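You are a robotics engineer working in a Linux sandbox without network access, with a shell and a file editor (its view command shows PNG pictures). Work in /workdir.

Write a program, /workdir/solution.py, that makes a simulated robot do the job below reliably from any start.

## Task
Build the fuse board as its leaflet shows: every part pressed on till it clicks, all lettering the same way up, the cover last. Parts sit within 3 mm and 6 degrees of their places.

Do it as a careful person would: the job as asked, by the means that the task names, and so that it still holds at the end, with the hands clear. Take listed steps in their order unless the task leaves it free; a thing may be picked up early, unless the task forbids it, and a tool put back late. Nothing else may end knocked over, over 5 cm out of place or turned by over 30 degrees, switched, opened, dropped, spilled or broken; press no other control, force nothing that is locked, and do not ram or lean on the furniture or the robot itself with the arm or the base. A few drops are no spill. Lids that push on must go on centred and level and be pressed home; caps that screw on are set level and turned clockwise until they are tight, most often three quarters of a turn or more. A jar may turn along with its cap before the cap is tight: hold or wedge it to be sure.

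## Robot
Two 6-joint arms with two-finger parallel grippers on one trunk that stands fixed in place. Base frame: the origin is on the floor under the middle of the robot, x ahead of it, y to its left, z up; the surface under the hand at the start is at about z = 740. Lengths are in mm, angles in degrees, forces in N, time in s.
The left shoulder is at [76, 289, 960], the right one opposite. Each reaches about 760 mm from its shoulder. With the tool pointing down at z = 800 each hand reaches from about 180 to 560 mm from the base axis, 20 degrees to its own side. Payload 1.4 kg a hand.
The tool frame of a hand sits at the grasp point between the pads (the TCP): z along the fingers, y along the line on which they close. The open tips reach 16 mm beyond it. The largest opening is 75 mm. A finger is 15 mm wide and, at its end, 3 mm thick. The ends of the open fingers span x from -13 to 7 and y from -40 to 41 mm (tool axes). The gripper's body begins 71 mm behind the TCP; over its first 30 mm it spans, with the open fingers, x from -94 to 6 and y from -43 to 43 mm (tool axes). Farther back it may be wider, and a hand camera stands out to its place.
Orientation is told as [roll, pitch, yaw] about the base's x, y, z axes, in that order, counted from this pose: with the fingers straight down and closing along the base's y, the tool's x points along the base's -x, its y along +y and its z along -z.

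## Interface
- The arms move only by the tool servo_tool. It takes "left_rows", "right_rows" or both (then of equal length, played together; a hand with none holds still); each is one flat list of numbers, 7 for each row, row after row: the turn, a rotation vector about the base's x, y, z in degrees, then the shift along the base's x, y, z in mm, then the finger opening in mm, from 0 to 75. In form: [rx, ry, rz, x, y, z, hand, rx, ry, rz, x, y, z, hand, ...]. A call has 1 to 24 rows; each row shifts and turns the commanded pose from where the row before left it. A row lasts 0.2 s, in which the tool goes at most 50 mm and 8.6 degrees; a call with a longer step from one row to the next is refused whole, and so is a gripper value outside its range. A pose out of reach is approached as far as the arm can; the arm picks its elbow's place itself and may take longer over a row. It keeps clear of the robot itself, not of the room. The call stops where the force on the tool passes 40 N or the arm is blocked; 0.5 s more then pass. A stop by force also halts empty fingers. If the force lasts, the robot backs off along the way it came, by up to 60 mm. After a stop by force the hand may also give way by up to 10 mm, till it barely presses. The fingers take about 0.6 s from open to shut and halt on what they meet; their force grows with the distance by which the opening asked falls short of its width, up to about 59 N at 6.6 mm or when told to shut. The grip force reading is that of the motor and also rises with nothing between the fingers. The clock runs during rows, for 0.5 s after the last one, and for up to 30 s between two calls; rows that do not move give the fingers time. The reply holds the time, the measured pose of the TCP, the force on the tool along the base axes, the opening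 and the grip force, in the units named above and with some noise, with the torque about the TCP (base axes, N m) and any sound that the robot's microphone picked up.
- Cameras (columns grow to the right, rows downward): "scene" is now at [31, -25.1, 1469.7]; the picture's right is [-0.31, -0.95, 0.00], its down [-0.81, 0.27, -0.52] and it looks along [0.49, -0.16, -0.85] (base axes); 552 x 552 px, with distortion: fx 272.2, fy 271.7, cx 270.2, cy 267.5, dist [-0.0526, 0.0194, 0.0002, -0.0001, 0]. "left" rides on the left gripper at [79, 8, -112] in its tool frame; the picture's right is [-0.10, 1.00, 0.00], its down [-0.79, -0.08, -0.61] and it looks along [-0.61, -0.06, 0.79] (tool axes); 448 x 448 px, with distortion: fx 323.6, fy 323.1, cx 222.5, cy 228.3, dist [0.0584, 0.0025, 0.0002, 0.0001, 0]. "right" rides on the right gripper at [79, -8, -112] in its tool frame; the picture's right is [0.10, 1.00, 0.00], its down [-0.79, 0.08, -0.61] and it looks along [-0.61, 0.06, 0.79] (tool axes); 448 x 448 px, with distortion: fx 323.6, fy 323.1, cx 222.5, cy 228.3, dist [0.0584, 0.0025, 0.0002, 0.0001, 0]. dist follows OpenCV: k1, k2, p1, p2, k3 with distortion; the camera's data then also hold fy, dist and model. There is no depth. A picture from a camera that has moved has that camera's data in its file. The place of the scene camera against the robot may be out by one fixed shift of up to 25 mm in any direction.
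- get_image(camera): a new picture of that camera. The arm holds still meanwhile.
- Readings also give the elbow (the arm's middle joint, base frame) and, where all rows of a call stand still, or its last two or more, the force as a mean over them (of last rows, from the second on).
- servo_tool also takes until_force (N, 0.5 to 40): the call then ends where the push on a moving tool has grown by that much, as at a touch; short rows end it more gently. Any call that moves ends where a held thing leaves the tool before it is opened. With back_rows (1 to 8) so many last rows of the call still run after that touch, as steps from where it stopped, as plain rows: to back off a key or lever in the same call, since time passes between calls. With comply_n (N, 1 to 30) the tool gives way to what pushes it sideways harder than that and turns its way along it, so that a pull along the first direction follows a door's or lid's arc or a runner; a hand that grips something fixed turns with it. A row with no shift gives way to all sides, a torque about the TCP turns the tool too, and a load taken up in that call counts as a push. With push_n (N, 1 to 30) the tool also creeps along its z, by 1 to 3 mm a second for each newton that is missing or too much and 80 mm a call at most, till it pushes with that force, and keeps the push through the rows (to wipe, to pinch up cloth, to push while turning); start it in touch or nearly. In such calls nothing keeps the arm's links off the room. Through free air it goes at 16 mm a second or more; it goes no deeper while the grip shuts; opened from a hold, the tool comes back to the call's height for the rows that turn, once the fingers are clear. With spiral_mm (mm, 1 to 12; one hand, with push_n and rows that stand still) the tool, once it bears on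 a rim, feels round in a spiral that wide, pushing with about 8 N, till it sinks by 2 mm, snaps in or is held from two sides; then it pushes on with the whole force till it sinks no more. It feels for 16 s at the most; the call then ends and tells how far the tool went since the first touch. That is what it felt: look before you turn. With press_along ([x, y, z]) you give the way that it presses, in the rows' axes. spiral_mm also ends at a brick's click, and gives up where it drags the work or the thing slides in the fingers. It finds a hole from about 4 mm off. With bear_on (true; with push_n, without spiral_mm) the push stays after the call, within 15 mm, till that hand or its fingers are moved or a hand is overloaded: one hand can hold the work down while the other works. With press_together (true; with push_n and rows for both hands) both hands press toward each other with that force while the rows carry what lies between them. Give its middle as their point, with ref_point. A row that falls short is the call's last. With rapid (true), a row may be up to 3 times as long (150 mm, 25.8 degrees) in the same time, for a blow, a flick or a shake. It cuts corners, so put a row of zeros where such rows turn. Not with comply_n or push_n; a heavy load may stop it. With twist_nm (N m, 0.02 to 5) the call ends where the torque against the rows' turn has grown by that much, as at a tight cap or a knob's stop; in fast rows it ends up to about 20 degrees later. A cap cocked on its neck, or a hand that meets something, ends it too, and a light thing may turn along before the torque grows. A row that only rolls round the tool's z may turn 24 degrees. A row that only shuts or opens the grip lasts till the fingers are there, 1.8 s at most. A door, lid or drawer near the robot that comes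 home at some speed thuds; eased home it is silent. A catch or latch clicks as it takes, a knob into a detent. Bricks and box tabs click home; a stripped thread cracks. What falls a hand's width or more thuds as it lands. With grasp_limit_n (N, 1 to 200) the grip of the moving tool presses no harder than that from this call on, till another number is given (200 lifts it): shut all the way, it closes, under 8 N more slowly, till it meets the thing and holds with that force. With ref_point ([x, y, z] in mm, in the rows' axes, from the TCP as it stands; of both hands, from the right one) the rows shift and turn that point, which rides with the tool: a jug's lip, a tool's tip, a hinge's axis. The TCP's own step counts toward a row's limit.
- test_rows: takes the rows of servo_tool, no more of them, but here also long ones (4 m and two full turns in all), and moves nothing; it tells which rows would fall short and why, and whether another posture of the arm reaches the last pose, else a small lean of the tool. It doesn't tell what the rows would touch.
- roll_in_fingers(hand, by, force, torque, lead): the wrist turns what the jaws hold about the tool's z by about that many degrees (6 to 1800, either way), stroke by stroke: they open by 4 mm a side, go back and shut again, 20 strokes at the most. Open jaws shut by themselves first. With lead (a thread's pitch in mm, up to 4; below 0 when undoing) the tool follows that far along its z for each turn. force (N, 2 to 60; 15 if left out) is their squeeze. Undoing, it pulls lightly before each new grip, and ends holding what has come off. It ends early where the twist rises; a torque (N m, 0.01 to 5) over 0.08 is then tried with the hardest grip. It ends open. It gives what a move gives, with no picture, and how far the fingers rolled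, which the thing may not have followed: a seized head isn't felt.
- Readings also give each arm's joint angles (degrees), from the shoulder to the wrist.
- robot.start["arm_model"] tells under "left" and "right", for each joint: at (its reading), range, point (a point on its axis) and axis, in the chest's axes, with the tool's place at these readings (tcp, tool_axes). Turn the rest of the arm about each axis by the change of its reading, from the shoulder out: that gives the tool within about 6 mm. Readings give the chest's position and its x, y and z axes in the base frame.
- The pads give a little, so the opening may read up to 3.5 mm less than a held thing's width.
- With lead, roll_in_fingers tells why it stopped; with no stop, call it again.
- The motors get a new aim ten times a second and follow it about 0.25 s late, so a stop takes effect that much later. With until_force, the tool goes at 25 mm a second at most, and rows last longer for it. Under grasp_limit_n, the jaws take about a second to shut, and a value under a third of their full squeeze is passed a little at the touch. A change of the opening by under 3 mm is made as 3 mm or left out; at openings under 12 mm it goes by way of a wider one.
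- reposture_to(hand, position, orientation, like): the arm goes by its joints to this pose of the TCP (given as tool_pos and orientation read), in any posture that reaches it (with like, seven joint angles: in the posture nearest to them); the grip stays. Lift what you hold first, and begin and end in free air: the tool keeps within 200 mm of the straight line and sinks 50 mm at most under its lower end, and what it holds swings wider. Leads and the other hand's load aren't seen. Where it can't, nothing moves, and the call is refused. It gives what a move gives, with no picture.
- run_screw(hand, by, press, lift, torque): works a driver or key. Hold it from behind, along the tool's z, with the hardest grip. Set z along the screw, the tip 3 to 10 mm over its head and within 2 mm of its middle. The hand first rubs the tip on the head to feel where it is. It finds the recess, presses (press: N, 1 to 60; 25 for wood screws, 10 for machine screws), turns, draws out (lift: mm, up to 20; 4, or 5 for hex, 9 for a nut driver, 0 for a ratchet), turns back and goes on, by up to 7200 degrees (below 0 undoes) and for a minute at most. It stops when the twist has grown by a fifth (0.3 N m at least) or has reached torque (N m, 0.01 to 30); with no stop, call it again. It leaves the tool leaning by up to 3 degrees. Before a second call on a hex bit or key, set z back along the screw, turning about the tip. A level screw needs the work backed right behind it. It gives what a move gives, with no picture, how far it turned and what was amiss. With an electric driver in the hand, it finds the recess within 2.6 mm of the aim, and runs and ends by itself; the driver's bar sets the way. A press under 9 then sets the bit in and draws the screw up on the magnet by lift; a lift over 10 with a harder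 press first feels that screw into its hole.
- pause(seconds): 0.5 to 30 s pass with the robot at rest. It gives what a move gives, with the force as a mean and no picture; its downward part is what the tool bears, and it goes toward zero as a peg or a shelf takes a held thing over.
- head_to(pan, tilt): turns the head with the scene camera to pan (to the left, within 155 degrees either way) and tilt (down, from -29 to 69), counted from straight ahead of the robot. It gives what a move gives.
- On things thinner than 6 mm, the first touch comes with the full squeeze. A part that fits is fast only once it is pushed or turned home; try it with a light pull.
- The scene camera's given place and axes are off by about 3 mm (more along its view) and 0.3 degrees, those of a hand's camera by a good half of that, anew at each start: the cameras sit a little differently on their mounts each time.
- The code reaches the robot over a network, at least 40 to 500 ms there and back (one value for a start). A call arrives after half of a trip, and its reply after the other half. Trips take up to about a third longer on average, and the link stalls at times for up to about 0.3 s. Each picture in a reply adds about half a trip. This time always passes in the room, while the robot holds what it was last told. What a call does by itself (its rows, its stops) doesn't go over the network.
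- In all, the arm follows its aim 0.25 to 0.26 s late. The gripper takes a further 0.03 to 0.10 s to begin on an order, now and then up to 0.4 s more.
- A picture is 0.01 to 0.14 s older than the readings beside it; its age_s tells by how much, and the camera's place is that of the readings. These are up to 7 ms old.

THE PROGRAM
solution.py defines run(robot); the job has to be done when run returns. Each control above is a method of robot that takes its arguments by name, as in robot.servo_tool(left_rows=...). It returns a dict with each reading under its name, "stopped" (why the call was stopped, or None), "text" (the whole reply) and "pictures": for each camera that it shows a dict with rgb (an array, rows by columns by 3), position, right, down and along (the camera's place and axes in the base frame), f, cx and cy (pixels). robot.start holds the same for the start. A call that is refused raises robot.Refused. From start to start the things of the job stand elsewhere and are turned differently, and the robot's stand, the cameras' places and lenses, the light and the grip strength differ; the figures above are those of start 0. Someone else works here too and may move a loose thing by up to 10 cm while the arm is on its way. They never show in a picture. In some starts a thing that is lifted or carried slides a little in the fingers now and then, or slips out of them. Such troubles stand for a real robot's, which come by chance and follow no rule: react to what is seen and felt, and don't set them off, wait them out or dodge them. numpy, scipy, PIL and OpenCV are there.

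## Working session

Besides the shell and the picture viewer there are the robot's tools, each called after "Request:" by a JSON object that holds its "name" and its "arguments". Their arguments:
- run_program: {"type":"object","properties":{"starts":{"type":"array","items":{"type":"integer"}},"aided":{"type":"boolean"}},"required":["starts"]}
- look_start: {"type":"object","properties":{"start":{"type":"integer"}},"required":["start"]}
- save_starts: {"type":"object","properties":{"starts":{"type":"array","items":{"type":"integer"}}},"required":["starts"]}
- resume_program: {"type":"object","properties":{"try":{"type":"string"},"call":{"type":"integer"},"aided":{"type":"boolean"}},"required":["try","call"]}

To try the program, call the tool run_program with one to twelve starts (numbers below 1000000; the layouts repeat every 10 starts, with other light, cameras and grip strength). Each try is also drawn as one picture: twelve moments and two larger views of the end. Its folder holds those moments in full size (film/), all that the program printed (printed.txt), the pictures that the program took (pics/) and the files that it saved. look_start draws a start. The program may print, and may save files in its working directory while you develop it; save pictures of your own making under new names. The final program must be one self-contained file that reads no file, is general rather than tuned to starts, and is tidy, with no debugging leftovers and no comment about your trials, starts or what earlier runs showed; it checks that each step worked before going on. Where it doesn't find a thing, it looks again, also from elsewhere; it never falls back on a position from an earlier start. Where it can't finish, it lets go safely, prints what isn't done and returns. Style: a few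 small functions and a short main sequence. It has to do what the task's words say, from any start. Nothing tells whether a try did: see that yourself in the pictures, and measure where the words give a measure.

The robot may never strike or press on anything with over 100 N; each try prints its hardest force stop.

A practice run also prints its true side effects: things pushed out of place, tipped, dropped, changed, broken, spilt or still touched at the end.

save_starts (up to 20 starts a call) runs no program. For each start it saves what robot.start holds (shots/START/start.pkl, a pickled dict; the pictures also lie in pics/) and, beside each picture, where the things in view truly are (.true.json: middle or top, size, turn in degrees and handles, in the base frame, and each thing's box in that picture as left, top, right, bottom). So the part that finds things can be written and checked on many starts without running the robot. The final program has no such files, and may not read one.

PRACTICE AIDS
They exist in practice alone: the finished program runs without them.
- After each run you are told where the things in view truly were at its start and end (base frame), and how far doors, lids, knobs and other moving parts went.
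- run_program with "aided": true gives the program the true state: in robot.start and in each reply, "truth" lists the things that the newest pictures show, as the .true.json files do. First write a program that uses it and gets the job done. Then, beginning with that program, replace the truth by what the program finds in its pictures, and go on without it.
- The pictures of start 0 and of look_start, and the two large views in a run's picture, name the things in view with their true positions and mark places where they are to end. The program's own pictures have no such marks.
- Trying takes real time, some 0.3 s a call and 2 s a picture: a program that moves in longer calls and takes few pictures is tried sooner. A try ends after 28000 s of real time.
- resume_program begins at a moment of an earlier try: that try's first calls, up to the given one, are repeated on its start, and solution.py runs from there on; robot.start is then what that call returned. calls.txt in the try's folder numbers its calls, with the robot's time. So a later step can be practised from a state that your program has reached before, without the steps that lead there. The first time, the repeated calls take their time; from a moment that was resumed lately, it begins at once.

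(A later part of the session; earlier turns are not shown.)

```bash
cd /workdir && cat dev/x10.py dev/fresh.py dev/hooks.py dev/fresh.txt; ls runs | tail -20; cat dev/lg.sh; cat dev/sub.py
```

```text
# exercises fasten on everything: pretends that a click is owed once
_fasten=fasten
def fasten(bench,clicks):
    if not STATE.get(('done',len(bench.steps))):
        STATE[('done',len(bench.steps))]=1;_fasten(bench,99)
    _fasten(bench,clicks)
# resume of a clean try: dev/fresh.txt holds "time steps_done max_works"
def unsnap(robot):
    t,n,works=min((list(map(float,l.split())) for l in open('/workdir/dev/fresh.txt')),key=lambda r:abs(r[0]-robot.start['time']))
    robot.start=dict(robot.start);robot.start['pictures']=dict(robot.start['pictures'])
    for side in SIDES:
        r=robot.servo_tool(**{side+'_rows':[0,0,0,0,0,0,75]*6})
    robot.start.update({k:v for k,v in r.items() if k!='pictures'})
    for side in SIDES: robot.start['pictures'][side]=robot.get_image(camera=side)['pictures'][side]
    b=_Bench(robot)
    for _ in range(int(n)):
        b.things=[Thing(b.back,pose())];b.add(b.steps[0][0])
    b.things=[];b.arms['right'].clicks=int(n);STATE['works']=works
    return b
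def count_work(b):
    STATE['works']=STATE.get('works',999)-1
    if STATE['works']<0: raise SystemExit
wrap(G,'work',count_work)
_drag=drag
def drag(bench,move):
    T0=move.thing.T;a=truth_near(move.thing.spot,25);_drag(bench,move);bench.arms[move.side].look();log('DRAGGED',move.thing.kind.name,(move.goal-T0)[:2,3],a,truth_near(move.thing.spot,130))
def peek(arm,o):
    arm.robot.get_image(camera='scene');arm.robot.get_image(camera=arm.side);log('  peek',STATE['pic'],arm.T[:3,3],truth_near(arm.T[:3,3],300))
wrap(G,'let_go',peek)
import pickle,time,traceback
LOG=open('log.txt','w');REC=[];STATE=dict(calls=0,truth=[],t=0,pic=0,nth=-1)
def log(*a): print('%3d %4.0f'%(STATE['calls'],STATE['t']),*a,file=LOG,flush=True)
SEEN={}
def moved(truth):
    held=[a.held[0].kind for a in STATE.get('arms',{}).values() if a.held]+STATE.get('last',[])
    for o in truth:
        if o['name'][:7] in('black l','green l'):
            both=sorted(tuple(p['centre']) for p in truth if p['name']==o['name'])
            if len(both)<2: continue
        old=SEEN.setdefault(o['name'],[]);new=np.r_[o['centre'],o['yaw'],o['tilt']];n=2 if o['name'][:7] in('black l','green l') else 1
        if o['name'] not in KIND: continue
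        d=[norm((p-new)[:3]) for p in old]
        if len(old)<n and (not d or min(d)>12): old.append(new);continue
        if n==2 and min(d)>3.5:
            other=[p['centre'] for p in truth if p['name']==o['name'] and p is not o][0]
            d=[-norm(p[:3]-other) for p in old];k=int(np.argmin(d))
            if KIND[o['name']] not in held: log('   ** moved',o['name'],old[k],'->',new)
            old[k]=new;continue
        k=int(np.argmin(d))
        if d[k]>3.5:
            if KIND[o['name']] not in held and KIND[o['name']] not in STATE.get('built',[]): log('   ** moved',o['name'],old[k],'->',new)
            old[k]=new
class Spy:
    def __init__(s,robot): s.r=robot;s.start=robot.start;s.Refused=robot.Refused
    def __getattr__(s,name):
        f=getattr(s.r,name)
        def call(**k):
            r=f(**k);STATE['calls']+=1;STATE['t']=r.get('time',STATE['t'])
            if r.get('truth'): moved(r['truth'])
            if name=='get_image': STATE['truth']=r.get('truth',[]);STATE['nth']+=1;STATE['pic']=(STATE['calls'],k['camera'],STATE['nth'])
            heard=[l[:300] for l in r['text'].split('\n') if l.strip() and not l.strip().startswith(('time:','left_','right_','chest','head pan','truth','stops so far',' stops so far','left joints allow','right joints allow'))] if name!='get_image' else []
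            if heard or r.get('stopped'): log('   !!',name,heard,r.get('stopped'))
            return r
        return call
def kname(shape):
    for k in (BACK,COVER,LEAFLET,*SMALL):
        if k.shape is shape: return k.name
    return 'board%d'%len(shape.boxes)
def truth_near(p,r=45):
    return ['%s %s y%d t%d z%s'%(o['name'][:11],o['centre'][:2],o['yaw'],o['tilt'],o['foot_top_z'][0]) for o in STATE['truth'] if norm(np.array(o['centre'][:2])-p[:2])<r]
def truth_board():
    B=[o for o in STATE['truth'] if o['name']=='fuse board back']
    if not B: return ''
    B=B[0];R=rot(0,0,B['yaw']);out=['back %s y%d t%d'%(B['centre'][:2],B['yaw'],B['tilt'])]
    for o in STATE['truth']:
        d=(np.array(o['centre'])-B['centre'])@R
        if o is not B and abs(d[0])<115 and abs(d[1])<85: out.append('%s(%.1f,%.1f,%.0f y%d t%d)'%(o['name'][:5],d[0],d[1],o['foot_top_z'][0]-740,(o['yaw']-B['yaw']+180)%360-180,o['tilt']))
    return ' '.join(out)
def wrap(owner,name,before=None,after=None):
    f=owner[name] if isinstance(owner,dict) else getattr(owner,name)
    def g(*a,**k):
        if before: before(*a,**k)
        r=f(*a,**k)
        if after: after(r,*a,**k)
        return r
    if isinstance(owner,dict): owner[name]=g
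    else: setattr(owner,name,g)
G=globals()
def a_look(r,arm):
    m=MOUNT_SHIFTS[arm.mount.argmax()];r.tool,r.width,r.pic,r.fix=arm.T,arm.width,STATE['pic'],arm.T@pose(m)@inv(arm.reading)
    if norm(m-STATE.get(arm.side,99))>.9: STATE[arm.side]=m;log('    mount',arm.side,m)
wrap(Arm,'look',after=a_look)
QUIET=[0]
def a_match(r,view,shape,guess,span,others=()):
    if QUIET[0]: return
    d=inv(guess.frame)@r[1]@inv(guess.T)@guess.frame
    log('    match',kname(shape),'%.2f'%r[0],six(d),'pic',view.pic[0])
    REC.append(dict(fix=view.fix,pic=view.pic,nth=view.pic[2],tool=view.tool,width=view.width,shape=kname(shape),guess=guess.T,frame=guess.frame,doubt=guess.certainty**-.5,span=span,T=r[1],score=r[0],others=[(kname(s),T) for s,T in others],truth=STATE['truth']))
wrap(G,'match',after=a_match)
def b_id(*a,**k): QUIET[0]=1
def a_id(r,paint,kinds,spot,span,known=()):
    QUIET[0]=0;view=paint.view
    if r[2] is None: return log('    identify nothing',spot,truth_near(spot))
    t=Thing(r[2],r[1]);log('    identify',r[2].name,'%.2f'%r[0],t.middle,'off',t.spot-spot,'yaw %d up %.2f'%(yaw_of(r[1]),r[1][2,2]),truth_near(t.spot,30),'pic',view.pic[0])
    REC.append(dict(fix=view.fix,pic=view.pic,nth=view.pic[2],tool=view.tool,width=view.width,shape=kname(r[2].shape),T=r[1],score=r[0],others=[],truth=STATE['truth']))
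wrap(G,'identify',b_id,a_id)
def a_rum(r,paint,kind,spot,known):
    QUIET[0]=0;view=paint.view;t=Thing(kind,r[1]);log('    rummage',kind.name,'%.2f'%r[0],t.middle,'off',t.spot-spot,'up',r[1][2,:3],[s for s in truth_near(spot,110) if s[:7]==kind.name[:7] or s[:6]==kind.name[:6]],'pic',view.pic[0])
    REC.append(dict(fix=view.fix,pic=view.pic,nth=view.pic[2],tool=view.tool,width=view.width,shape=kind.name,T=r[1],score=r[0],others=[],truth=STATE['truth'],spot=spot,known=[(kname(t.shape),t.T) for t in STATE['bench'].things]))
wrap(G,'rummage',b_id,a_rum)
wrap(G,'judge',after=lambda r,p,k,g,s:QUIET[0] or log('    expected %.2f'%r[0]))
def a_track(r,bench,paint):
    log('  track lost',[t.kind.name for t in r],'shift',bench.shift,truth_board())
wrap(Bench,'track',after=a_track)
wrap(G,'reach',lambda b,m:log('PICK',m.thing.kind.name,m.thing.spot,m.side,getattr(m.grasp,'axis','DRAG'),getattr(m.grasp,'angle',m.goal[:2,3]-m.thing.T[:2,3]),'lean %.0f cost %.0f'%(np.degrees(np.arccos(-(m.thing.T@m.grasp.T)[2,2].clip(-1,1))),m.cost)))
wrap(G,'pick',after=lambda r,b,m:log('  held w %.1f'%r.width,six(r.held[1]@m.grasp.T)))
wrap(G,'put_down',lambda b,a,g:log('PUT',g[:3,3],'yaw %d'%yaw_of(g)))
wrap(Arm,'calibrate',after=lambda r,a,s,T:log('    calibrated',a.side[0],ERRORS[a.side],apply(r,s.mid),'tilt %.1f'%apart(r,s.settled(r))[1]))
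wrap(G,'press_home',lambda b,k,s:log('PRESS',k.name,s,'clicks',b.clicks),lambda r,b,k,s:log('  clicks',b.clicks))
wrap(G,'let_go',lambda a,o:log('  let_go',a.T[:3,3],a.reply[a.side+'_ft_force']))
wrap(G,'insert',lambda b,a,g:snap(b,(a.side,g)) or log('INSERT',a.held[0].kind.name,'q',joints_for(a.side,g@inv(a.held[1]))),lambda r,*a:log('  -> True'))
wrap(Fit,'look',after=lambda r,f,*a:log('   off',r,truth_board().split(' ',1)[-1][:22],truth_board()[-30:]))
def a_follow(r,arm,path,free=True):
    if VERBOSE: log('      follow %d'%len(path),int(free),arm.side[0],arm.held[0].kind.name[:5] if arm.held else '-','err',(arm.T-tool_at(arm.side,path[-1]))[:3,3],np.array2string(arm.q-path[-1],precision=2),'F',arm.reply[arm.side+'_ft_force'])
    if free: FOL.append((arm.side,arm.held[0].kind.name if arm.held else '',arm.q,path[-1],arm.bias,arm.friction))
FOL=[]
wrap(Arm,'follow',after=a_follow)
VERBOSE=1
import glob,os
def names():
    N={k:v for k,v in G.items() if isinstance(v,(Kind,type)) and k[0]!='_' and (not isinstance(v,type) or v.__module__==Kind.__module__)}
    N.update({k+'.shape':v.shape for k,v in list(N.items()) if isinstance(v,Kind)});N['Bench']=_Bench
    return N
def snap(bench,stage):
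    ids={id(v):k for k,v in names().items()};ids[id(bench.robot)]='robot'
    class P(pickle.Pickler):
        def persistent_id(s,o): return ids.get(id(o))
    os.makedirs('snaps',exist_ok=True)
    with open('snaps/%d_%.1f.pkl'%(STATE['calls'],STATE['t']),'wb') as f: P(f).dump((bench,stage,STATE['calls'],dict(ERRORS),{}))
def unsnap(robot):
    fs=[glob.glob(f'/workdir/runs/{run}*/snaps/{call}_*.pkl')[0] for run,call in (l.split() for l in open('/workdir/dev/resume.txt'))]
    f=min(fs,key=lambda f:abs(float(f[:-4].split('_')[-1])-robot.start['time']));N=names();N['robot']=robot
    class U(pickle.Unpickler):
        def persistent_load(s,k): return N[k]
    bench,stage,STATE['calls'],E,D=U(open(f,'rb')).load();ERRORS.update(E);[setattr(s,'bulk',s.rim) for s in [bench.back.shape] if hasattr(s,'rim')];bench.back.shape.__dict__.setdefault('centroid',bench.back.shape.mid);bench.back.__dict__.setdefault('failed',[]);STATE['t']=robot.start['time'];log('resumed',f,bench.arms['right'].reading[:3,3]-robot.start['right_tool_pos'])
    bench.__dict__.setdefault('built',False);bench.__dict__.setdefault('lost',[]);bench.__dict__.setdefault('doubts',0)
    for a in bench.arms.values(): a.__dict__.setdefault('squeeze',200);a.__dict__.setdefault('emptied',False);a.__dict__.setdefault('grasp',None)
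    if stage:
        real=G['recover']
        def first(b):
            G['recover']=real
            G['insert'](b,b.arms[stage[0]],stage[1])
        G['recover']=first
    return bench
_Bench=Bench
def Bench(robot):
    b=unsnap(robot) if robot.start['time']>0 else _Bench(robot);STATE['arms']=b.arms;STATE['bench']=b;return b
wrap(G,'reach',lambda b,m:STATE.update(last=[m.thing.kind],built=[k for k,_ in STEPS[:len(STEPS)-len(b.steps)] if k not in [k for k,_ in b.steps]]))
wrap(G,'work',lambda b:snap(b,None))
def print(*a,_p=print,**k):
    if 'file' not in k and a and isinstance(a[0],(IndexError,ValueError)): log(traceback.format_exc());_p('BUG')
    if 'file' not in k: _p('%3d %4.0f TROUBLE'%(STATE['calls'],STATE['t']),*a,file=LOG,flush=True)
    _p(*a,**k)
_run=run
def run(robot):
    t0=time.process_time()
    try: _run(Spy(robot))
    except SystemExit: pass
    except Exception:
        log(traceback.format_exc());print(traceback.format_exc()[-400:])
    finally:
        pickle.dump(REC,open('rec.pkl','wb'));pickle.dump(FOL,open('fol.pkl','wb'));print('calls',STATE['calls'],'t',STATE['t'],'cpu %.0f'%(time.process_time()-t0))
532.5 2 3
1777.5 10 3
053_start301
053_start302
053_start303
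053_start304
053_start305
053_start306
053_start307
053_start308
053_start309
053_start310
053_start311
054_start306
054_start307
055_start306
056_start306
057_start306
058_start307
059_start307
060_start307
061_start307
#!/bin/bash
# lg.sh run from to [v]
f=$(ls -d /workdir/runs/$1*|head -1)/log.txt
if [ -z "$4" ]; then awk -v a=$2 -v b=$3 '$1>=a && $1<=b' $f | grep -v "follow\|match\|stops so far: .'\]\|expected 0\|calibrated"
else awk -v a=$2 -v b=$3 '$1>=a && $1<=b' $f; fi | awk '!/\*\* moved/ || n[$5 $6]++<3' | sed 's/track lost \(\[[^]]*\]\).*back \(\[[^]]*\] y[-0-9]*\).*/track lost \1 \2/; s/  */ /g' | cut -c1-150 | head -${N:-70}
def sub(f,*pairs):
    f='/workdir/'+f;s=open(f).read()
    for a,b in zip(pairs[::2],pairs[1::2]):
        assert s.count(a)==1,(f,a,s.count(a))
        s=s.replace(a,b)
    open(f,'w').write(s)
```

```bash
cd /workdir && cat dev/x9.py; cat runs/061*/printed.txt | head -60; N=120 dev/lg.sh 060 0 400 v | grep -v "match\|calibrated" | head -120
```

```text
def run(robot):
    r=robot.servo_tool(right_rows=[0,0,0,0,0,0,0]*2);print(robot.start['text'][:900],robot.start['stopped'],{k:v for k,v in robot.start.items() if k not in('pictures','truth','arm_model','text')});print(r['text'][:1200])
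time: 1994.9
left_tool_pos: [231.9, 469.0, 1006.7]
left_orientation: [2.5, -7.5, 30.2]
left_ft_force: [0.0, -0.1, -0.2]
left_wrist_torque: [0.02, 0.01, -0.01]
left_width: 74.9
left_grip_force: 0.1
left_joint angles: [-41.8, -4.3, 0.0, 101.8, 74.7, 90.9, -11.5]
left_elbow: [60.0, 300.1, 1222.9]
right_tool_pos: [482.0, -172.2, 829.5]
right_orientation: [2.5, 2.8, -84.0]
right_ft_force: [5.6, 1.0, 6.5]
right_wrist_torque: [-0.01, 0.12, -0.09]
right_width: 0.0
right_grip_force: 41.8
right_joint angles: [10.1, 40.0, 0.0, 85.9, 51.4, 87.4, 94.3]
right_elbow: [247.1, -267.0, 1161.8]
right joints allow a turn about the tool's z of: [20.0, -220.0]
chest position: [-0.3, 0.0, 960.0]
chest axes: [[1.0, 0.0, 0.0001], [0.0, 1.0, 0.0], [-0.0001, 0.0, 1.0]]
head pan, tilt: [-14.9, 55.0]
stops so far: 5, the hardest at 40 N None {'stopped': None, 'time': 1994.9, 'left_tool_pos': [231.9, 469.0, 1006.7], 'left_orientation': [2.5, -7.5, 30.2], 'left_ft_force': [0.0, -0.1, -0.2], 'left_wrist_torque': [0.02, 0.01, -0.01], 'left_width': 74.9, 'left_grip_force': 0.1, 'left_joint angles': [-41.8, -4.3, 0.0, 101.8, 74.7, 90.9, -11.5], 'left_elbow': [60.0, 300.1, 1222.9], 'right_tool_pos': [482.0, -172.2, 829.5], 'right_orientation': [2.5, 2.8, -84.0], 'right_ft_force': [5.6, 1.0, 6.5], 'right_wrist_torque': [-0.01, 0.12, -0.09], 'right_width': 0.0, 'right_grip_force': 41.8, 'right_joint angles': [10.1, 40.0, 0.0, 85.9, 51.4, 87.4, 94.3], 'right_elbow': [247.1, -267.0, 1161.8], "right joints allow a turn about the tool's z of": [20.0, -220.0], 'chest position': [-0.3, 0.0, 960.0], 'chest axes': [[1.0, 0.0, 0.0001], [0.0, 1.0, 0.0], [-0.0001, 0.0, 1.0]], 'head pan, tilt': [-14.9, 55.0], 'stops so far': '5, the hardest at 40 N'}
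time: 1996.1
left_tool_pos: [231.9, 469.0, 1006.7]
left_orientation: [2.5, -7.5, 30.2]
left_ft_force: [0.2, 0.4, 0.3]
left_mean force: [-0.18, -0.22, -0.07]
left_wrist_torque: [-0.02, -0.03, -0.02]
left_width: 74.9
left_grip_force: 0.0
left_joint angles: [-41.8, -4.3, 0.0, 101.8, 74.7, 90.9, -11.5]
left_elbow: [60.0, 300.1, 1222.9]
right_tool_pos: [482.0, -172.3, 829.5]
right_orientation: [2.6, 2.8, -84.0]
right_ft_force: [6.5, 1.2, 5.6]
right_mean force: [5.94, 1.41, 5.69]
right_wrist_torque: [0.02, 0.17, -0.05]
right_width: 0.0
right_grip_force: 42.5
right_joint angles: [10.1, 40.0, 0.0, 85.9, 51.4, 87.4, 94.3]
right_elbow: [247.1, -267.0, 1161.8]
right joints allow a turn about the tool's z of: [20.0, -220.0]
chest position: [-0.3, 0.0, 960.0]
chest axes: [[1.0, 0.0, 0.0001], [0.0, 1.0, 0.0], [-0.0001, 0.0, 1.0]]
head pan, tilt: [-14.9, 55.0]
stops so far: 5, the hardest at 40 N
 8 1788 track lost [] [470.0, -167.0] y-80
 11 1801 follow 24 1 r - err [ 0.8 0.8 -0.4] [ 0.04 0.03 0.11 -0.47 0.07 0.1 ] F [-5.0, -3.9, 0.0]
 12 1801 mount right [-3. 1. 2.5]
 12 1801 identify board 0.63 [ 470. -155.9 779. ] off [-0. 6.1] yaw -82 up 1.00 ['fuse board [470.0, -167.0] y-80 t0 z740.0', 'fault curre [464.0, -13
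 13 1808 follow 13 1 r - err [ 0.1 -0. -1.3] [-0.08 0.06 0.16 -0.24 -0.15 -0.19] F [7.4, 1.7, 0.2]
 14 1808 identify cover 0.70 [ 364.9 -418.5 773.9] off [-9.1 2.7] yaw 79 up 1.00 ['fuse board [370.0, -415.0] y82 t0 z740.0'] pic 14
 16 1816 follow 15 1 r - err [ 0.4 -0.1 -0.4] [ 0.1 0.13 -0.03 -0.02 0.03 -0.14] F [0.7, 1.6, -4.5]
 18 1817 track lost [] [470.0, -167.0] y-80
 18 1817 PRESS green breaker (81, 0, 5.3) clicks 10
 20 1824 follow 16 1 r - err [-0.5 3. -3. ] [ 0.09 0.5 0.03 -0.11 -0.82 0.03] F [-7.5, -0.4, -0.7]
 22 1826 follow 2 1 r - err [-2.1 -0.2 -1.4] [ 0.04 0.22 -0.05 0.47 0.14 0.06] F [0.4, -0.4, 2.6]
 24 1830 follow 8 0 r - err [-2.5 -0.3 3. ] [-0.1 -0.24 -0.26 1.11 -0.18 0.01] F [0.3, 0.3, 4.7]
 25 1832 follow 1 0 r - err [13.4 6.6 23.2] [ 0.06 -2.36 -1.47 0.32 -2.04 0.11] F [3.5, -1.4, 13.8]
 26 1833 follow 1 0 r - err [18. 8.6 30.7] [ 0.03 -3.2 -1.85 0.32 -2.8 -0.13] F [-0.5, -1.1, 14.7]
 27 1835 follow 1 0 r - err [23.2 10.6 37.6] [ 0.03 -3.9 -2.4 0.43 -3.44 0.06] F [5.9, -1.5, 19.0]
 28 1837 follow 1 0 r - err [27.1 13.2 43.5] [ 0.09 -4.72 -2.55 0.36 -4.18 0.09] F [1.5, -1.9, 21.6]
 29 1838 follow 1 0 r - err [33. 12.4 50.5] [-0.34 -5.44 -3.13 0.45 -4.93 -0.14] F [-0.4, 0.4, 23.3]
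 30 1840 follow 1 0 r - err [38.1 16.9 56.6] [-0.04 -6.18 -3.54 0.48 -5.68 -0.06] F [-1.9, -0.5, 26.1]
 31 1842 follow 1 0 r - err [43. 19.8 62.3] [ 0.05 -6.81 -4.06 0.69 -6.4 0.01] F [2.5, -1.7, 29.1]
 32 1844 follow 1 0 r - err [47.9 21.9 65.7] [ 0.05 -7.1 -4.66 0.85 -7.1 -0.01] F [-0.5, -0.7, 29.4]
 33 1846 follow 1 0 r - err [53.9 24.1 71.8] [ 0.07 -7.9 -5.12 0.87 -7.76 0. ] F [2.2, -1.4, 33.7]
 34 1849 !! servo_tool ['stopped in row 7 (right hand): the arm was blocked (hand on something outside); the commanded pose is now the measured one'] 
 35 1850 follow 1 0 r - err [64.2 26. 91.2] [ -0.27 -10.63 -5.4 0.82 -9.21 -0.1 ] F [0.3, -0.5, 1.4]
 37 1850 peek (37, 'right', 9) [ 490.9 -247.5 827.5] ['fuse board [470.0, -167.0] y-80 t0 z740.0', 'blue neutra [521.0, -112.0] y-80 t0 z743.0', 'gree
 37 1850 let_go [ 490.9 -247.5 827.5] [0.3, -0.5, 1.4]
 40 1856 follow 4 0 r - err [-0.1 0.2 0.5] [ 0.02 -0.45 0.62 -0.57 -0.04 0.03] F [-0.2, -1.4, -3.7]
 40 1856 clicks 10
 40 1856 PRESS green breaker (63, 0, 5.3) clicks 10
 41 1858 follow 5 1 r - err [1.6 1.1 4.3] [ 0.16 -0.48 -0.22 0.03 0.06 0.18] F [0.8, 0.4, -4.8]
 43 1861 follow 3 1 r - err [-2.4 -1.8 -0.7] [-0.2 -0.42 0.86 -0.32 0.09 -0.07] F [0.7, -0.9, 2.4]
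 45 1863 follow 1 1 r - err [-0.5 0.4 -0.1] [ 0.03 0.01 0.03 0.12 -0.09 0.24] F [-9.7, -0.1, -0.1]
 47 1866 follow 8 0 r - err [-2.2 -1. 2.7] [-0.05 -0.28 -0.19 1. 0.19 0.17] F [0.1, 0.1, 4.8]
 48 1868 follow 1 0 r - err [13.9 6.6 22.9] [-0.04 -2.22 -1.61 0.22 -2.13 -0.28] F [-2.0, 1.2, 12.5]
 49 1869 follow 1 0 r - err [19.1 9.2 30.2] [-0.04 -3.02 -2.05 0.18 -2.91 -0.09] F [3.3, 0.9, 17.1]
 50 1871 follow 1 0 r - err [24.1 11.6 37.5] [-0.06 -4.14 -1.95 -0.36 -3.71 -0.11] F [3.3, 0.8, 18.4]
 51 1873 follow 1 0 r - err [28.6 13.8 44.6] [-0.09 -4.8 -2.67 0.15 -4.46 -0.07] F [0.9, 0.1, 19.8]
 52 1875 follow 1 0 r - err [34.7 18.1 51.6] [ 0.14 -5.61 -3.12 -0.06 -5.25 -0.04] F [-1.2, 0.0, 22.3]
 53 1876 follow 1 0 r - err [38.7 19.1 56.8] [-0.07 -6.53 -3.01 -0.32 -6.01 0.03] F [2.9, 0.4, 25.7]
 54 1878 follow 1 0 r - err [42.4 23.7 62.7] [ 0.23 -7.31 -3.33 -0.09 -6.77 0.12] F [1.1, -0.4, 26.5]
 55 1880 follow 1 0 r - err [48.1 23.9 65.7] [-0.05 -7.57 -3.9 -0.14 -7.42 0.01] F [2.4, 1.2, 28.8]
 56 1882 follow 1 0 r - err [53.5 26. 71.4] [-0.1 -8.03 -4.84 0.49 -8.17 -0.06] F [-3.0, 1.3, 30.5]
 57 1884 follow 1 0 r - err [60.9 31.1 77.8] [ 0.22 -8.75 -5.56 0.46 -8.96 0.06] F [5.9, 0.4, 34.9]
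 58 1887 !! servo_tool ['stopped in row 7 (right hand): the arm was blocked (hand on something outside); the commanded pose is now the measured one'] 
 59 1888 follow 1 0 r - err [71.7 34.9 97. ] [ 0.1 -11.36 -6.1 0.58 -10.35 0.08] F [-1.1, 0.4, 1.7]
 61 1888 peek (61, 'right', 14) [ 488. -228.9 827.5] ['fuse board [470.0, -167.0] y-80 t0 z740.0', 'blue neutra [521.0, -112.0] y-80 t0 z743.0', 'gree
 61 1888 let_go [ 488. -228.9 827.5] [-1.1, 0.4, 1.7]
 64 1894 follow 4 0 r - err [1.4 0.8 1.8] [ 0.1 0.04 -0.49 0.24 -0.01 0. ] F [-0.1, 0.0, -4.1]
 64 1894 clicks 10
 64 1894 PRESS black breaker (45, 0, 5.3) clicks 10
 65 1896 follow 5 1 r - err [2. 1.5 2.7] [ 0.18 -0.01 -0.62 0.23 0.02 0.1 ] F [-0.6, 0.2, -4.4]
 67 1899 follow 2 1 r - err [-1.2 -1.3 -1.1] [-0.2 0.21 -0.06 0.32 -0.1 -0.18] F [0.7, 0.3, 3.1]
 69 1901 follow 1 1 r - err [-1.5 0.3 -0.2] [ 0.01 -0. 0.07 0.23 -0.12 -0.18] F [-0.3, 0.9, 3.3]
 71 1904 follow 8 0 r - err [-2.1 -0.8 2.7] [-0. -0.19 -0.35 1.14 0.19 0.19] F [0.7, 0.6, 4.9]
 72 1906 follow 1 0 r - err [14.3 7.7 23.2] [-0.03 -2.29 -1.55 0.04 -2.25 -0.07] F [4.9, 0.9, 15.1]
 73 1907 follow 1 0 r - err [19.3 10.3 30.3] [-0.04 -3.01 -2.08 0.09 -3.03 0.01] F [0.0, 0.9, 17.2]
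 74 1909 follow 1 0 r - err [24.5 13.2 37.7] [ 0.02 -3.83 -2.53 0.07 -3.71 0.05] F [3.2, 0.6, 19.0]
 75 1911 follow 1 0 r - err [27.8 15.5 43.3] [-0.02 -4.59 -2.69 0.09 -4.48 -0.01] F [4.8, 1.3, 22.3]
 76 1913 follow 1 0 r - err [35.1 18.4 51.6] [-0.08 -5.44 -3.39 0.05 -5.37 0.03] F [-0.6, 1.8, 22.7]
 77 1914 follow 1 0 r - err [38.6 23. 56.8] [ 0.19 -6.21 -3.54 -0.03 -6.15 -0.02] F [1.7, 0.1, 25.5]
 78 1916 follow 1 0 r - err [44.4 24. 62.7] [-0.03 -7.24 -3.46 -0.57 -6.83 0.05] F [1.3, 0.6, 28.2]
 79 1918 follow 1 0 r - err [48.4 26.7 65.3] [-0.01 -7.52 -3.91 -0.45 -7.6 0.04] F [-0.3, 0.9, 29.3]
 80 1920 follow 1 0 r - err [54.5 29.5 71.7] [-0.04 -8.26 -4.53 -0.29 -8.38 0.1 ] F [4.4, 1.5, 33.0]
 81 1923 !! servo_tool ['stopped in row 7 (right hand): the arm was blocked (hand on something outside); the commanded pose is now the measured one'] 
 82 1924 follow 1 0 r - err [65.6 35. 90.7] [ -0.03 -10.79 -5.12 -0.34 -9.9 0.07] F [-0.4, 1.2, 3.3]
 84 1924 peek (84, 'right', 19) [ 485.1 -211.5 827.6] ['fuse board [470.0, -167.0] y-80 t0 z740.0', 'blue neutra [521.0, -112.0] y-80 t0 z743.0', 'gre
 84 1924 let_go [ 485.1 -211.5 827.6] [-0.4, 1.2, 3.3]
 87 1930 follow 4 0 r - err [ 1.3 -0.7 0.3] [-0.11 -0.12 0.12 -0.4 -0.02 -0.1 ] F [0.4, 0.0, -4.8]
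 87 1930 clicks 10
 87 1930 PRESS black breaker (27, 0, 5.3) clicks 10
 88 1932 follow 5 1 r - err [0.1 1. 2.4] [ 0.11 -0.41 0.14 -0.07 -0.05 0.14] F [0.1, -0.1, -3.9]
 90 1934 follow 2 1 r - err [-2.1 -1.8 0.7] [-0.25 -0.26 0.29 0.33 -0.1 0. ] F [-0.2, -0.1, 2.4]
 92 1937 follow 1 1 r - err [-2.3 -0.8 -0.2] [-0.02 -0.3 0.52 0.03 0.12 -0.06] F [-7.8, -1.2, 0.0]
 94 1940 follow 8 0 r - err [0.1 1.3 2.5] [ 0.12 0.39 -1.26 1.47 -0.13 0.13] F [1.2, -0.1, 5.5]
 95 1942 follow 1 0 r - err [13.3 7.4 23.3] [ 0.04 -2.45 -1.32 -0.02 -1.81 -0. ] F [0.0, 0.1, 12.0]
 96 1943 follow 1 0 r - err [18.2 10.9 30.9] [ 0.11 -3.23 -1.81 -0.04 -2.58 -0.05] F [5.5, 0.5, 16.9]
 97 1945 follow 1 0 r - err [22.2 11.1 36.7] [-0.24 -4.26 -1.51 -0.6 -3.35 -0.1 ] F [4.5, 0.7, 20.4]
 98 1946 follow 1 0 r - err [27.4 16.8 45.3] [ 0.12 -5.11 -2.24 -0.33 -4.11 0.05] F [-0.3, -0.7, 18.9]
 99 1948 follow 1 0 r - err [33.1 17.2 52.1] [-0.2 -5.7 -3.02 0.04 -4.78 0.1 ] F [-4.8, -0.9, 22.4]
100 1950 follow 1 0 r - err [37.6 22.1 57. ] [ 0.07 -6.28 -3.41 -0.08 -5.56 -0.04] F [-1.8, 0.2, 25.5]
101 1952 follow 1 0 r - err [42.3 22.5 59.8] [-0.28 -6.58 -3.78 -0.19 -6.34 -0.31] F [0.7, 0.7, 28.4]
102 1954 follow 1 0 r - err [46.9 28.1 66.4] [ 0.08 -7.33 -4.38 0.14 -7.11 -0.07] F [-1.0, -0.7, 29.2]
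103 1956 follow 1 0 r - err [54.4 28.9 72.4] [-0.25 -8.35 -4.41 -0.6 -7.87 -0.1 ] F [4.7, 0.1, 33.7]
104 1959 !! servo_tool ['stopped in row 7 (right hand): the arm was blocked (hand on something outside); the commanded pose is now the measured one'] 
105 1960 follow 1 0 r - err [64.2 35.1 92. ] [ -0.17 -10.77 -5.3 -0.11 -9.31 -0.17] F [-0.1, -0.2, 1.3]
107 1960 peek (107, 'right', 24) [ 484.7 -193.6 827.8] ['fuse board [470.0, -167.0] y-80 t0 z740.0', 'blue neutra [521.0, -112.0] y-80 t0 z743.0', 'gr
107 1960 let_go [ 484.7 -193.6 827.8] [-0.1, -0.2, 1.3]
110 1966 follow 4 0 r - err [2.4 0.2 0.8] [ 0.02 0.41 -0.88 0.38 0.1 0.02] F [0.7, 0.2, -3.5]
110 1966 clicks 10
110 1966 PRESS blue breaker (9, 0, 5.3) clicks 10
111 1968 follow 5 1 r - err [1.5 0.6 0.5] [ 0.04 -0.05 -0.02 -0.34 -0.04 0.06] F [0.0, -0.9, -2.8]
113 1970 follow 2 1 r - err [ 0.6 0.2 -0.5] [-0.04 0.35 -0.44 0.3 -0.12 0.08] F [0.7, 0.1, 3.9]
115 1974 follow 8 0 r - err [-0.7 -1.6 2.7] [-0.13 -0.04 -0.61 1.12 0.15 -0.06] F [1.9, 0.0, 5.9]
116 1976 follow 1 0 r - err [14.3 8.3 23.4] [-0.03 -2.34 -1.49 -0.15 -2.01 -0.07] F [-0.4, 0.0, 13.9]
117 1977 follow 1 0 r - err [18.2 11.2 30.9] [-0.03 -3.16 -1.95 0.05 -2.73 -0.09] F [0.6, 0.1, 14.8]
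118 1979 follow 1 0 r - err [23.7 13.4 38.1] [-0.2 -3.87 -2.53 0.08 -3.53 -0.17] F [3.2, -0.1, 17.6]
119 1980 follow 1 0 r - err [29.6 16.9 45.2] [-0.19 -4.69 -2.98 -0.13 -4.33 -0.07] F [2.0, 0.6, 20.2]
120 1982 follow 1 0 r - err [32.6 20.6 50.7] [-0.06 -5.42 -3.21 -0.04 -5.06 -0.06] F [2.7, -0.5, 23.9]
121 1984 follow 1 0 r - err [38. 23.8 57.6] [-0.08 -6.32 -3.55 -0.16 -5.86 -0.08] F [2.6, 0.0, 24.3]
122 1986 follow 1 0 r - err [43.2 26.4 61.6] [-0.2 -6.93 -3.73 -0.55 -6.67 -0.11] F [1.3, 1.0, 27.5]
123 1988 follow 1 0 r - err [47.8 31. 66.5] [ 0.01 -7.49 -4.27 -0.41 -7.39 -0.02] F [1.8, 0.5, 27.9]
124 1990 follow 1 0 r - err [54.4 33.6 72.2] [-0.11 -8.24 -4.75 -0.56 -8.19 0.04] F [-2.4, -0.7, 31.5]
125 1992 follow 1 0 r - err [60.8 37.1 78.2] [-0.09 -9.02 -5.29 -0.6 -8.89 0.06] F [5.1, 1.2, 34.9]
126 1995 follow 1 0 r - err [74.6 45.7 96.8] [ -0.24 -11.32 -6.05 -1.25 -11.32 0.62] F [6.0, 2.2, 6.3]
128 1995 peek (128, 'right', 28) [ 481.9 -173.5 827. ] ['fuse board [470.0, -167.0] y-80 t0 z740.0', 'blue neutra [521.0, -112.0] y-80 t0 z743.0', 'gr
128 1995 let_go [ 481.9 -173.5 827. ] [6.0, 2.2, 6.3]
```

```bash
cd /workdir && cat dev/forces.py; python3 dev/forces.py 052 2>&1 | tail -20; grep -h "stops so far" runs/0[3-5]*/log.txt | wc -l
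```

```text
import glob,re,sys
for pat in sys.argv[1:]:
  for f in sorted(glob.glob(f'/workdir/runs/{pat}*/log.txt')):
    L=open(f).read().split('\n');out=[];name=''
    for i,l in enumerate(L):
        if ' INSERT ' in l: name=l.split('INSERT ')[1][:2]
        if ' PRESS ' in l: name='P'+l.split('PRESS ')[1][:2]
        if "heard: snap" in l:
            n=0;j=i-1
            while 'follow 1 ' in L[j] or '!!' in L[j]: n+='follow 1 ' in L[j];j-=1
            nxt=[x for x in L[i+1:i+5] if 'follow' in x]
            F=re.search(r'F \[(.*)\]',nxt[0]).group(1).split(',')[2].strip() if nxt else '?'
            out.append('%s%d/%.0f%s'%(name,9+3*n if nxt and 'follow 1 ' in nxt[0] else 0,float(F),'!' if 'stopped' in l else ''))
    print(f.split('/')[-2][4:],' '.join(out))
start105 bl12/14 gr9/12 ma27/29 fa21/24 ye15/18 bl15/19 bl18/19 bl24/24 gr24/26 gr18/18 Pco24/26
start110 bl18/19 gr18/18 ma21/24 fa21/21 ye12/16 bl24/25 bl21/25 bl24/25 gr21/23 gr27/28 Pco15/22
start114 bl21/24 gr12/18 ma21/20 fa27/26 ye21/22 bl21/23 bl21/24 bl15/20 gr27/27 gr24/24 Pco18/21
start116 bl9/12 gr18/21 ma18/20 fa24/25 fa0/-3 ye21/23 ye0/-4 bl30/28 bl18/18 bl9/13 gr15/18 gr27/28 Pco12/17
start119 bl21/23 gr12/16 ma21/22 fa27/26 ye30/28 bl24/24 bl27/26 bl15/16 gr27/25 gr9/13 Pco21/23
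start150 bl24/26 gr15/16 ma24/26 fa18/18 ye21/24 bl24/27 bl21/22 bl21/23 gr15/19 gr18/20 Pco18/22
start161 bl18/21 gr18/20 ma27/26 fa27/26 ye21/21 bl12/14 bl24/23 bl0/-4 bl30/29 gr24/24 gr18/20 Pco18/22
start195 bl24/24 gr12/15 ma27/28 fa24/24 ye18/20 bl18/21 bl12/15 bl15/19 gr27/28 gr30/30 Pco15/18
start197 bl21/24 gr24/24 ma24/22 fa24/0! ye27/28 bl18/21 bl18/21 bl21/22 gr27/27 gr21/24 Pco18/20
start204 bl18/21 gr12/15 ma27/26 fa21/20 ye27/26 ye0/-5 bl24/26 bl24/25 bl12/16 gr9/21 gr15/17 Pco21/23
start218 bl15/18 gr12/14 ma24/23 fa30/27 fa0/-4 ye15/16 bl33/31 bl0/-4 bl24/26 bl18/19 gr24/24 gr15/17 Pco27/27
start89 bl24/26 gr21/20 ma21/22 fa24/23 ye12/15 bl15/17 bl27/26 bl18/22 gr27/27 gr27/28 Pco30/29
83
```

```bash
cd /workdir && cat src/d_plan.py
```

```text
from b_model import *
# ---------------------------------------------------------------- planning

CELL, MAP_START, MAP_SIZE = 4.0, np.array([-200.0, -1000.0]), (300, 500)
OFF, BARE, CLUTTER = range(3)
LOOK_FROM = 75
MOVE_COST = 6
OUTWARD = np.array([0, 12, -20, 8, 0, 0])
# Ways to drag: the hand's lean, its way short of the centroid, and a cost. At a steeper lean the pads do not hold.
TOUCHES = [(lean, 0, 0) for lean in range(-40, 21, 10)] + [(-40, 10, 2), (-40, 18, 4), (-44, 10, 7), (-44, 18, 8)]


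def cells(points):
    index = np.clip((points[..., :2] - MAP_START) / CELL + .5, 0, np.array(MAP_SIZE) - 1).astype(int)
    return index[..., 0], index[..., 1]


def disc(radius):
    return cv2.getStructuringElement(cv2.MORPH_ELLIPSE, (2 * int(radius / CELL) + 1,) * 2)


class Ground:
    """How high the things on the table stand, and how far each spot is from them and from the table's edge."""

    def __init__(self, things=(), floor=np.full(MAP_SIZE, OFF)):
        tops = np.float32(floor == CLUTTER) * 70
        for corners in sorted((c for t in things for c in apply(t.T, t.shape.corners)), key=lambda c: c[:, 2].max()):
            outline = cv2.convexHull(np.int32(np.column_stack(cells(corners)[::-1])))
            cv2.fillConvexPoly(tops, outline, float(corners[:, 2].max() - TABLE + 6))
        self.room = cv2.distanceTransform(np.uint8((floor == BARE) & (tops == 0)), cv2.DIST_L2, 5) * CELL
        self.inland = cv2.distanceTransform(np.uint8(floor != OFF), cv2.DIST_L2, 5) * CELL
        self.tops = {margin: cv2.dilate(tops, disc(margin)) + TABLE for margin in (0, 4, 16)}
        self.wrist_floor = np.max([cv2.dilate(tops, disc(r)) + h for r, h in ((36, 68), (56, 56), (72, 32))], 0) + TABLE

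    def clearance(self, points, margin):
        return (points[..., 2] - self.tops[margin][cells(points)]).min(-1)

    def wrist_clearance(self, tools):
        wrists = tools[..., :3, 3] + tools[..., :3, :3] @ WRIST
        return wrists[..., 2] - self.wrist_floor[cells(wrists)]


def lifted(side, T, height):
    """Tool poses on the way straight up from T, leaning outward as far as the reach calls for."""
    across = np.cross(unit((T[:3, 3] - SHOULDER[side]) * (1, 1, 0)), (0, 0, 1))
    shares = np.linspace(0, 1, int(height / 25) + 2)
    ways = np.array([[nudged(T, k * np.r_[0, 0, height, lean * across], T[:3, 3]) for k in shares]
                     for lean in range(0, 60, 6)])
    return ways[np.minimum(leeway(side, ways).min(1), min(3, leeway(side, T) - 1)).argmax()]


def route(side, start, goal, points, ground):
    """Joint angles that lead up, across and down, with the given points of the tool clear of the ground."""
    floors = [apply(T, points)[:, 2].min() for T in (start, goal)]
    least = min(2, leeway(side, start) - 1, leeway(side, goal) - 1)
    for level, bow in itertools.product(np.arange(min(floors), TABLE + 300, 15), (0, 1)):
        up, down = (joints_for(side, lifted(side, T, max(0, level - floor))) for T, floor in zip((start, goal), floors))
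        if np.isfinite(up).all() and np.isfinite(down).all():
            shares = np.linspace(0, 1, 3 * int(max(abs(down[-1] - up[-1]) / (4, 4, 4, 7, 7, 8))) + 4)[:, None]
            across = up[-1] + shares * (down[-1] - up[-1]) + bow * np.sin(np.pi * shares) * OUTWARD
            tools = np.array([tool_at(side, q) for q in across])
            clear = min(ground.clearance(apply(tools, points), 16).min() - 12, ground.wrist_clearance(tools).min())
            if clear > 0 and leeway(side, tools).min() > least:
                return np.vstack([up[1:], across[::3], down[::-1]])
    raise Trouble(f'the {side} arm finds no clear way')


def viewpoints(point, distance, ground):
    """Arms and tool poses from which a hand's camera sees a point, the handiest first."""
    turns = np.array(list(itertools.product(range(0, 360, 15), range(-40, 41, 10), range(-40, 41, 10))))
    tools = np.tile(pose(point), (len(turns), 1, 1))
    tools[:, :3, :3] = Rotation.from_euler('ZYX', turns, degrees=True).as_matrix() @ DOWN
    tools = tools @ pose((15, 0, -distance))
    steep = unit(apply(tools, CAMERA[None])[:, 0] - point)[:, 2]
    clear = ground.clearance(apply(tools, hand_points(75)), 16) > 20
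    free = np.array([leeway(side, tools) for side in SIDES])
    far = np.array([[norm(point - SHOULDER[side])] for side in SIDES])
    costs = np.where(clear & (free > 4), 15 * (1 - steep) + np.maximum(0, 1 - free / 35) ** 2 * 3 + far / 150, np.inf)
    order = np.argsort(costs, None)[:np.isfinite(costs).sum()]
    return [(SIDES[k // len(tools)], tools[k % len(tools)]) for k in order]


def grasp_costs(kind, poses, ground, choice=None):
    """How awkward each grasp (or touch) is, by pose, arm and grasp; inf where it can't be done."""
    choice = choice or kind.grasps
    grasps, points = np.array([g.T for g in choice]), np.array([g.points for g in choice])
    lean = np.degrees(np.arccos(np.clip(-poses[:, 2, :3] @ grasps[:, :3, 2].T, -1, 1)))
    costs = np.full((len(poses), 2, len(grasps)), np.inf)
    p, g = np.nonzero(lean < 61)
    tools = poses[p] @ grasps[g]
    clear = np.minimum(ground.wrist_clearance(tools), ground.wrist_clearance(backed(tools, LOOK_FROM))) > 0
    for arm, side in enumerate(SIDES):
        free = np.minimum(leeway(side, tools), leeway(side, backed(tools, LOOK_FROM)) + 1)
        strain = (lean[p, g] / 35) ** 2 + np.maximum(0, 1 - free / 20) ** 2 * 5
        costs[p, arm, g] = np.where(clear & (free > 4), strain, np.inf)
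    p, g = np.nonzero(np.isfinite(costs).any(1))
    for part in np.array_split(np.arange(len(p)), len(p) // 4000 + 1):
        hand = apply(poses[p[part]], points[g[part]])
        hand[:, -len(BODY):, 2] -= 8
        way = (poses[p[part], :3, :3] @ grasps[g[part], :3, 2:3]).transpose(0, 2, 1)
        hand = np.concatenate([hand - k * way for k in (0, 35, LOOK_FROM)], 1)
        cost = np.select([ground.clearance(hand, margin) > 0 for margin in (16, 4, 0)], (0, 6, 13), np.inf)
        costs[p[part], :, g[part]] += cost[:, None]
    return costs + kind.dislike(choice) + [g.cost for g in choice]


def sight_costs(kind, poses, ground):
    """How badly the hand's camera sees the thing on the way to each grasp: from too low, or past something."""
    middles = apply(poses, kind.shape.mid[None])
    ways = apply(poses, np.array([apply(backed(g.T, LOOK_FROM), CAMERA) for g in kind.grasps])) - middles
    lines = np.stack([np.float32(middles + share * ways) for share in (.1, .18, .27, .4)], 2)
    hidden = 6 * (ground.clearance(lines, 4) < 0) + 3 * (ground.clearance(lines, 16) < 0)
    return (hidden + (6 * np.maximum(0, .7 - unit(ways)[..., 2])) ** 2)[:, None]


def vacant(shape, poses, ground):
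    """Some of the poses at which a thing has room on the table, and a cost for being cramped or near its edge."""
    poses = poses[ground.room[cells(poses[:, :3, :3] @ shape.mid + poses[:, :3, 3])] > 20]
    poses = poses[ground.room[cells(apply(poses, shape.bulk))].min(1) > 14][:1500]
    under = cells(apply(poses, shape.bulk))
    cramped, edgy = (45 - ground.room[under].min(1)).clip(0), (120 - ground.inland[under].mean(1)).clip(0)
    return poses, (cramped / 14) ** 2 + (edgy / 40) ** 2


def places(kind, ground, rests):
    """Random places to put a thing down, and their costs."""
    rng = np.random.default_rng(0)
    poses = [kind.shape.resting(rest, rng.uniform((220, -560), (560, 200), (30000, 2)), rng.uniform(0, 360, 30000))
             for rest in rests]
    return vacant(kind.shape, rng.permutation(np.vstack(poses)), ground)


def fit_cost(kind, grasp, seat):
    """How well a grasp suits pressing the part on: upright, clear of its neighbour, the camera over the board."""
    inward = grasp.T[:2, 0] @ seat[:2] < 0
    if abs(grasp.angle) > 23 or grasp.axis != ('x' if kind in BARS else 'y') or grasp.points[:, 2].min() < 10.5:
        return np.inf
    if kind in (FAULT, *BREAKERS):
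        fingers = apply(grasp.T, finger_points(45))
        edges = np.linspace(fingers[:, :-1], fingers[:, 1:], 8)
        if (edges[edges[..., 2] < 67, 0] < kind.shape.bounds[0, 0] + 3).any():
            return np.inf
    return (grasp.angle / 12) ** 2 + (not inward)


Move = namedtuple('Move', 'cost thing side grasp goal final')
NO_MOVE = Move(np.inf, *[None] * 5)


def best(*moves):
    return min(moves, key=lambda move: move.cost)


def cheapest(thing, ground, goals, costs, grasps):
    """The cheapest move straight to one of the goals."""
    if not len(goals) or not grasps:
        return NO_MOVE
    ends, start = (grasp_costs(thing.kind, poses, ground, grasps) for poses in (goals, thing.T[None]))
    costs = start + ends + costs[:, None, None]
    goal, arm, grasp = np.unravel_index(costs.argmin(), costs.shape)
    return Move(costs.min(), thing, SIDES[arm], grasps[grasp], goals[goal], False)


def plan(thing, ground, goals, goal_costs):
    """The first move of the cheapest way to one of the goals, by way of places on the table if need be."""
    kind, poses, ends = thing.kind, goals, goal_costs
    start = (grasp_costs(kind, thing.T[None], ground) + sight_costs(kind, thing.T[None], ground))[0]
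    if (start + ends).min() > MOVE_COST + start.min() + ends.min():
        spots, cramped = places(kind, ground, kind.rests)
        cramped = cramped + norm(spots[:, :2, 3] - thing.spot, axis=1) / 400 + MOVE_COST
        poses, stops = np.vstack([goals, spots]), grasp_costs(kind, spots, ground)
        takes = stops + sight_costs(kind, spots, ground)
        for _ in range(3):
            onward = (takes + ends.min(0)).min((1, 2)) + cramped
            ends = np.concatenate([goal_costs, stops + onward[:, None, None]])
    end, arm, grasp = np.unravel_index((start + ends).argmin(), ends.shape)
    return Move((start + ends).min(), thing, SIDES[arm], kind.grasps[grasp], poses[end], end < len(goals))


def plan_fit(thing, ground, board, seat):
    """The first move of the cheapest way of a part into its seat."""
    kind, high = thing.kind, way_in(thing.kind)[0, :6]
    high[2] = board.shape.bounds[1, 2] + 18 - seat[2]
    seats = [pose(seat, rot(0, 0, turn)) for turn in ((0, 180) if kind is COVER else (0,))]
    above = board.T @ np.array([[off_seat(kind, T, high) @ g.T for g in kind.grasps] for T in seats])
    free = np.stack([leeway(side, above) for side in SIDES], 1)
    costs = grasp_costs(kind, board.T @ seats, Ground()) + [fit_cost(kind, g, np.array(seat)) for g in kind.grasps]
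    return plan(thing, ground, board.T @ seats, costs + np.where(free > 3, np.maximum(0, 2 - free / 7) ** 2, np.inf))


def plan_aside(thing, ground, spot):
    """A move that takes a thing well away from a spot."""
    goals, cramped = places(thing.kind, ground, thing.kind.rests[:1])
    gaps = norm(apply(goals, thing.shape.bulk)[..., :2] - spot, axis=-1).min(1, initial=220)
    costs = cramped + norm(goals[:, :2, 3] - thing.spot, axis=1) / 200 + (220 - gaps) / 8
    move = plan(thing, ground, goals, grasp_costs(thing.kind, goals, ground) + costs[:, None, None])
    return move._replace(final=False)


def plan_drag(thing, ground):
    """A move that draws a lying part, or the board, over the table to where it is handier."""
    kind, outline = thing.kind, apply(thing.T, thing.shape.points[::5])
    shifts = [rot(0, 0, heading) @ (way, 0, 0) for heading in range(0, 360, 15) for way in (20, 35, 50, 70, 90, 120)]
    shifts = [s for s in shifts if ground.room[cells(outline + np.linspace(unit(s) * 14, s, 12)[:, None])].min() > 4]
    if not shifts or kind is COVER or (kind in SMALL and thing.middle[2] > TABLE + 20):
        return NO_MOVE
    goals = np.array([pose(shift) @ thing.T for shift in shifts])
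    touches = [Touch(thing, heading, *way) for heading in range(0, 360, 20) for way in TOUCHES]
    touches = [touch for touch in touches if touch.clear]
    if kind in SMALL:
        onward = np.minimum(grasp_costs(kind, goals, ground) + sight_costs(kind, goals, ground), 40).min((1, 2))
        onward += norm(goals[:, :2, 3] - (350, -150), axis=1) / 50
    else:
        onward = unhandy(goals) + 3
    return cheapest(thing, ground, goals, onward + norm(shifts, axis=1) / 50, touches)


def unhandy(poses):
    """How badly the back lies for the right arm, which does best with the rail across its reach."""
    out = poses[..., :2, 3] - SHOULDER['right'][:2]
    askew = np.degrees(np.arcsin(np.clip((unit(out) * poses[..., :2, 0]).sum(-1), -1, 1)))
    return ((norm(out, axis=-1) - 410) / 35) ** 2 + (askew / 11) ** 2


def plan_back(board, ground):
    """A move that carries or draws the board to a handier place."""
    rng = np.random.default_rng(0)
    bearings, reaches, askews = rng.normal((15, 420, 0), (15, 45, 15), (30000, 3)).T
    outward = np.column_stack([np.cos(np.radians(bearings)), np.sin(np.radians(bearings))])
    spots = SHOULDER['right'][:2] + reaches[:, None] * outward
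    goals = board.shape.resting(np.eye(3), spots, bearings + askews + rng.choice((-90, 90), 30000))
    goals, cramped = vacant(board.shape, goals, ground)
    turns = np.degrees(np.arccos(np.clip(goals[:, :2, 0] @ board.T[:2, 0], -1, 1)))
    costs = unhandy(goals) + cramped + norm(goals[:, :2, 3] - board.spot, axis=1) / 50 + turns / 90
    return best(cheapest(board, ground, goals, costs, board.kind.grasps), plan_drag(board, ground))
```

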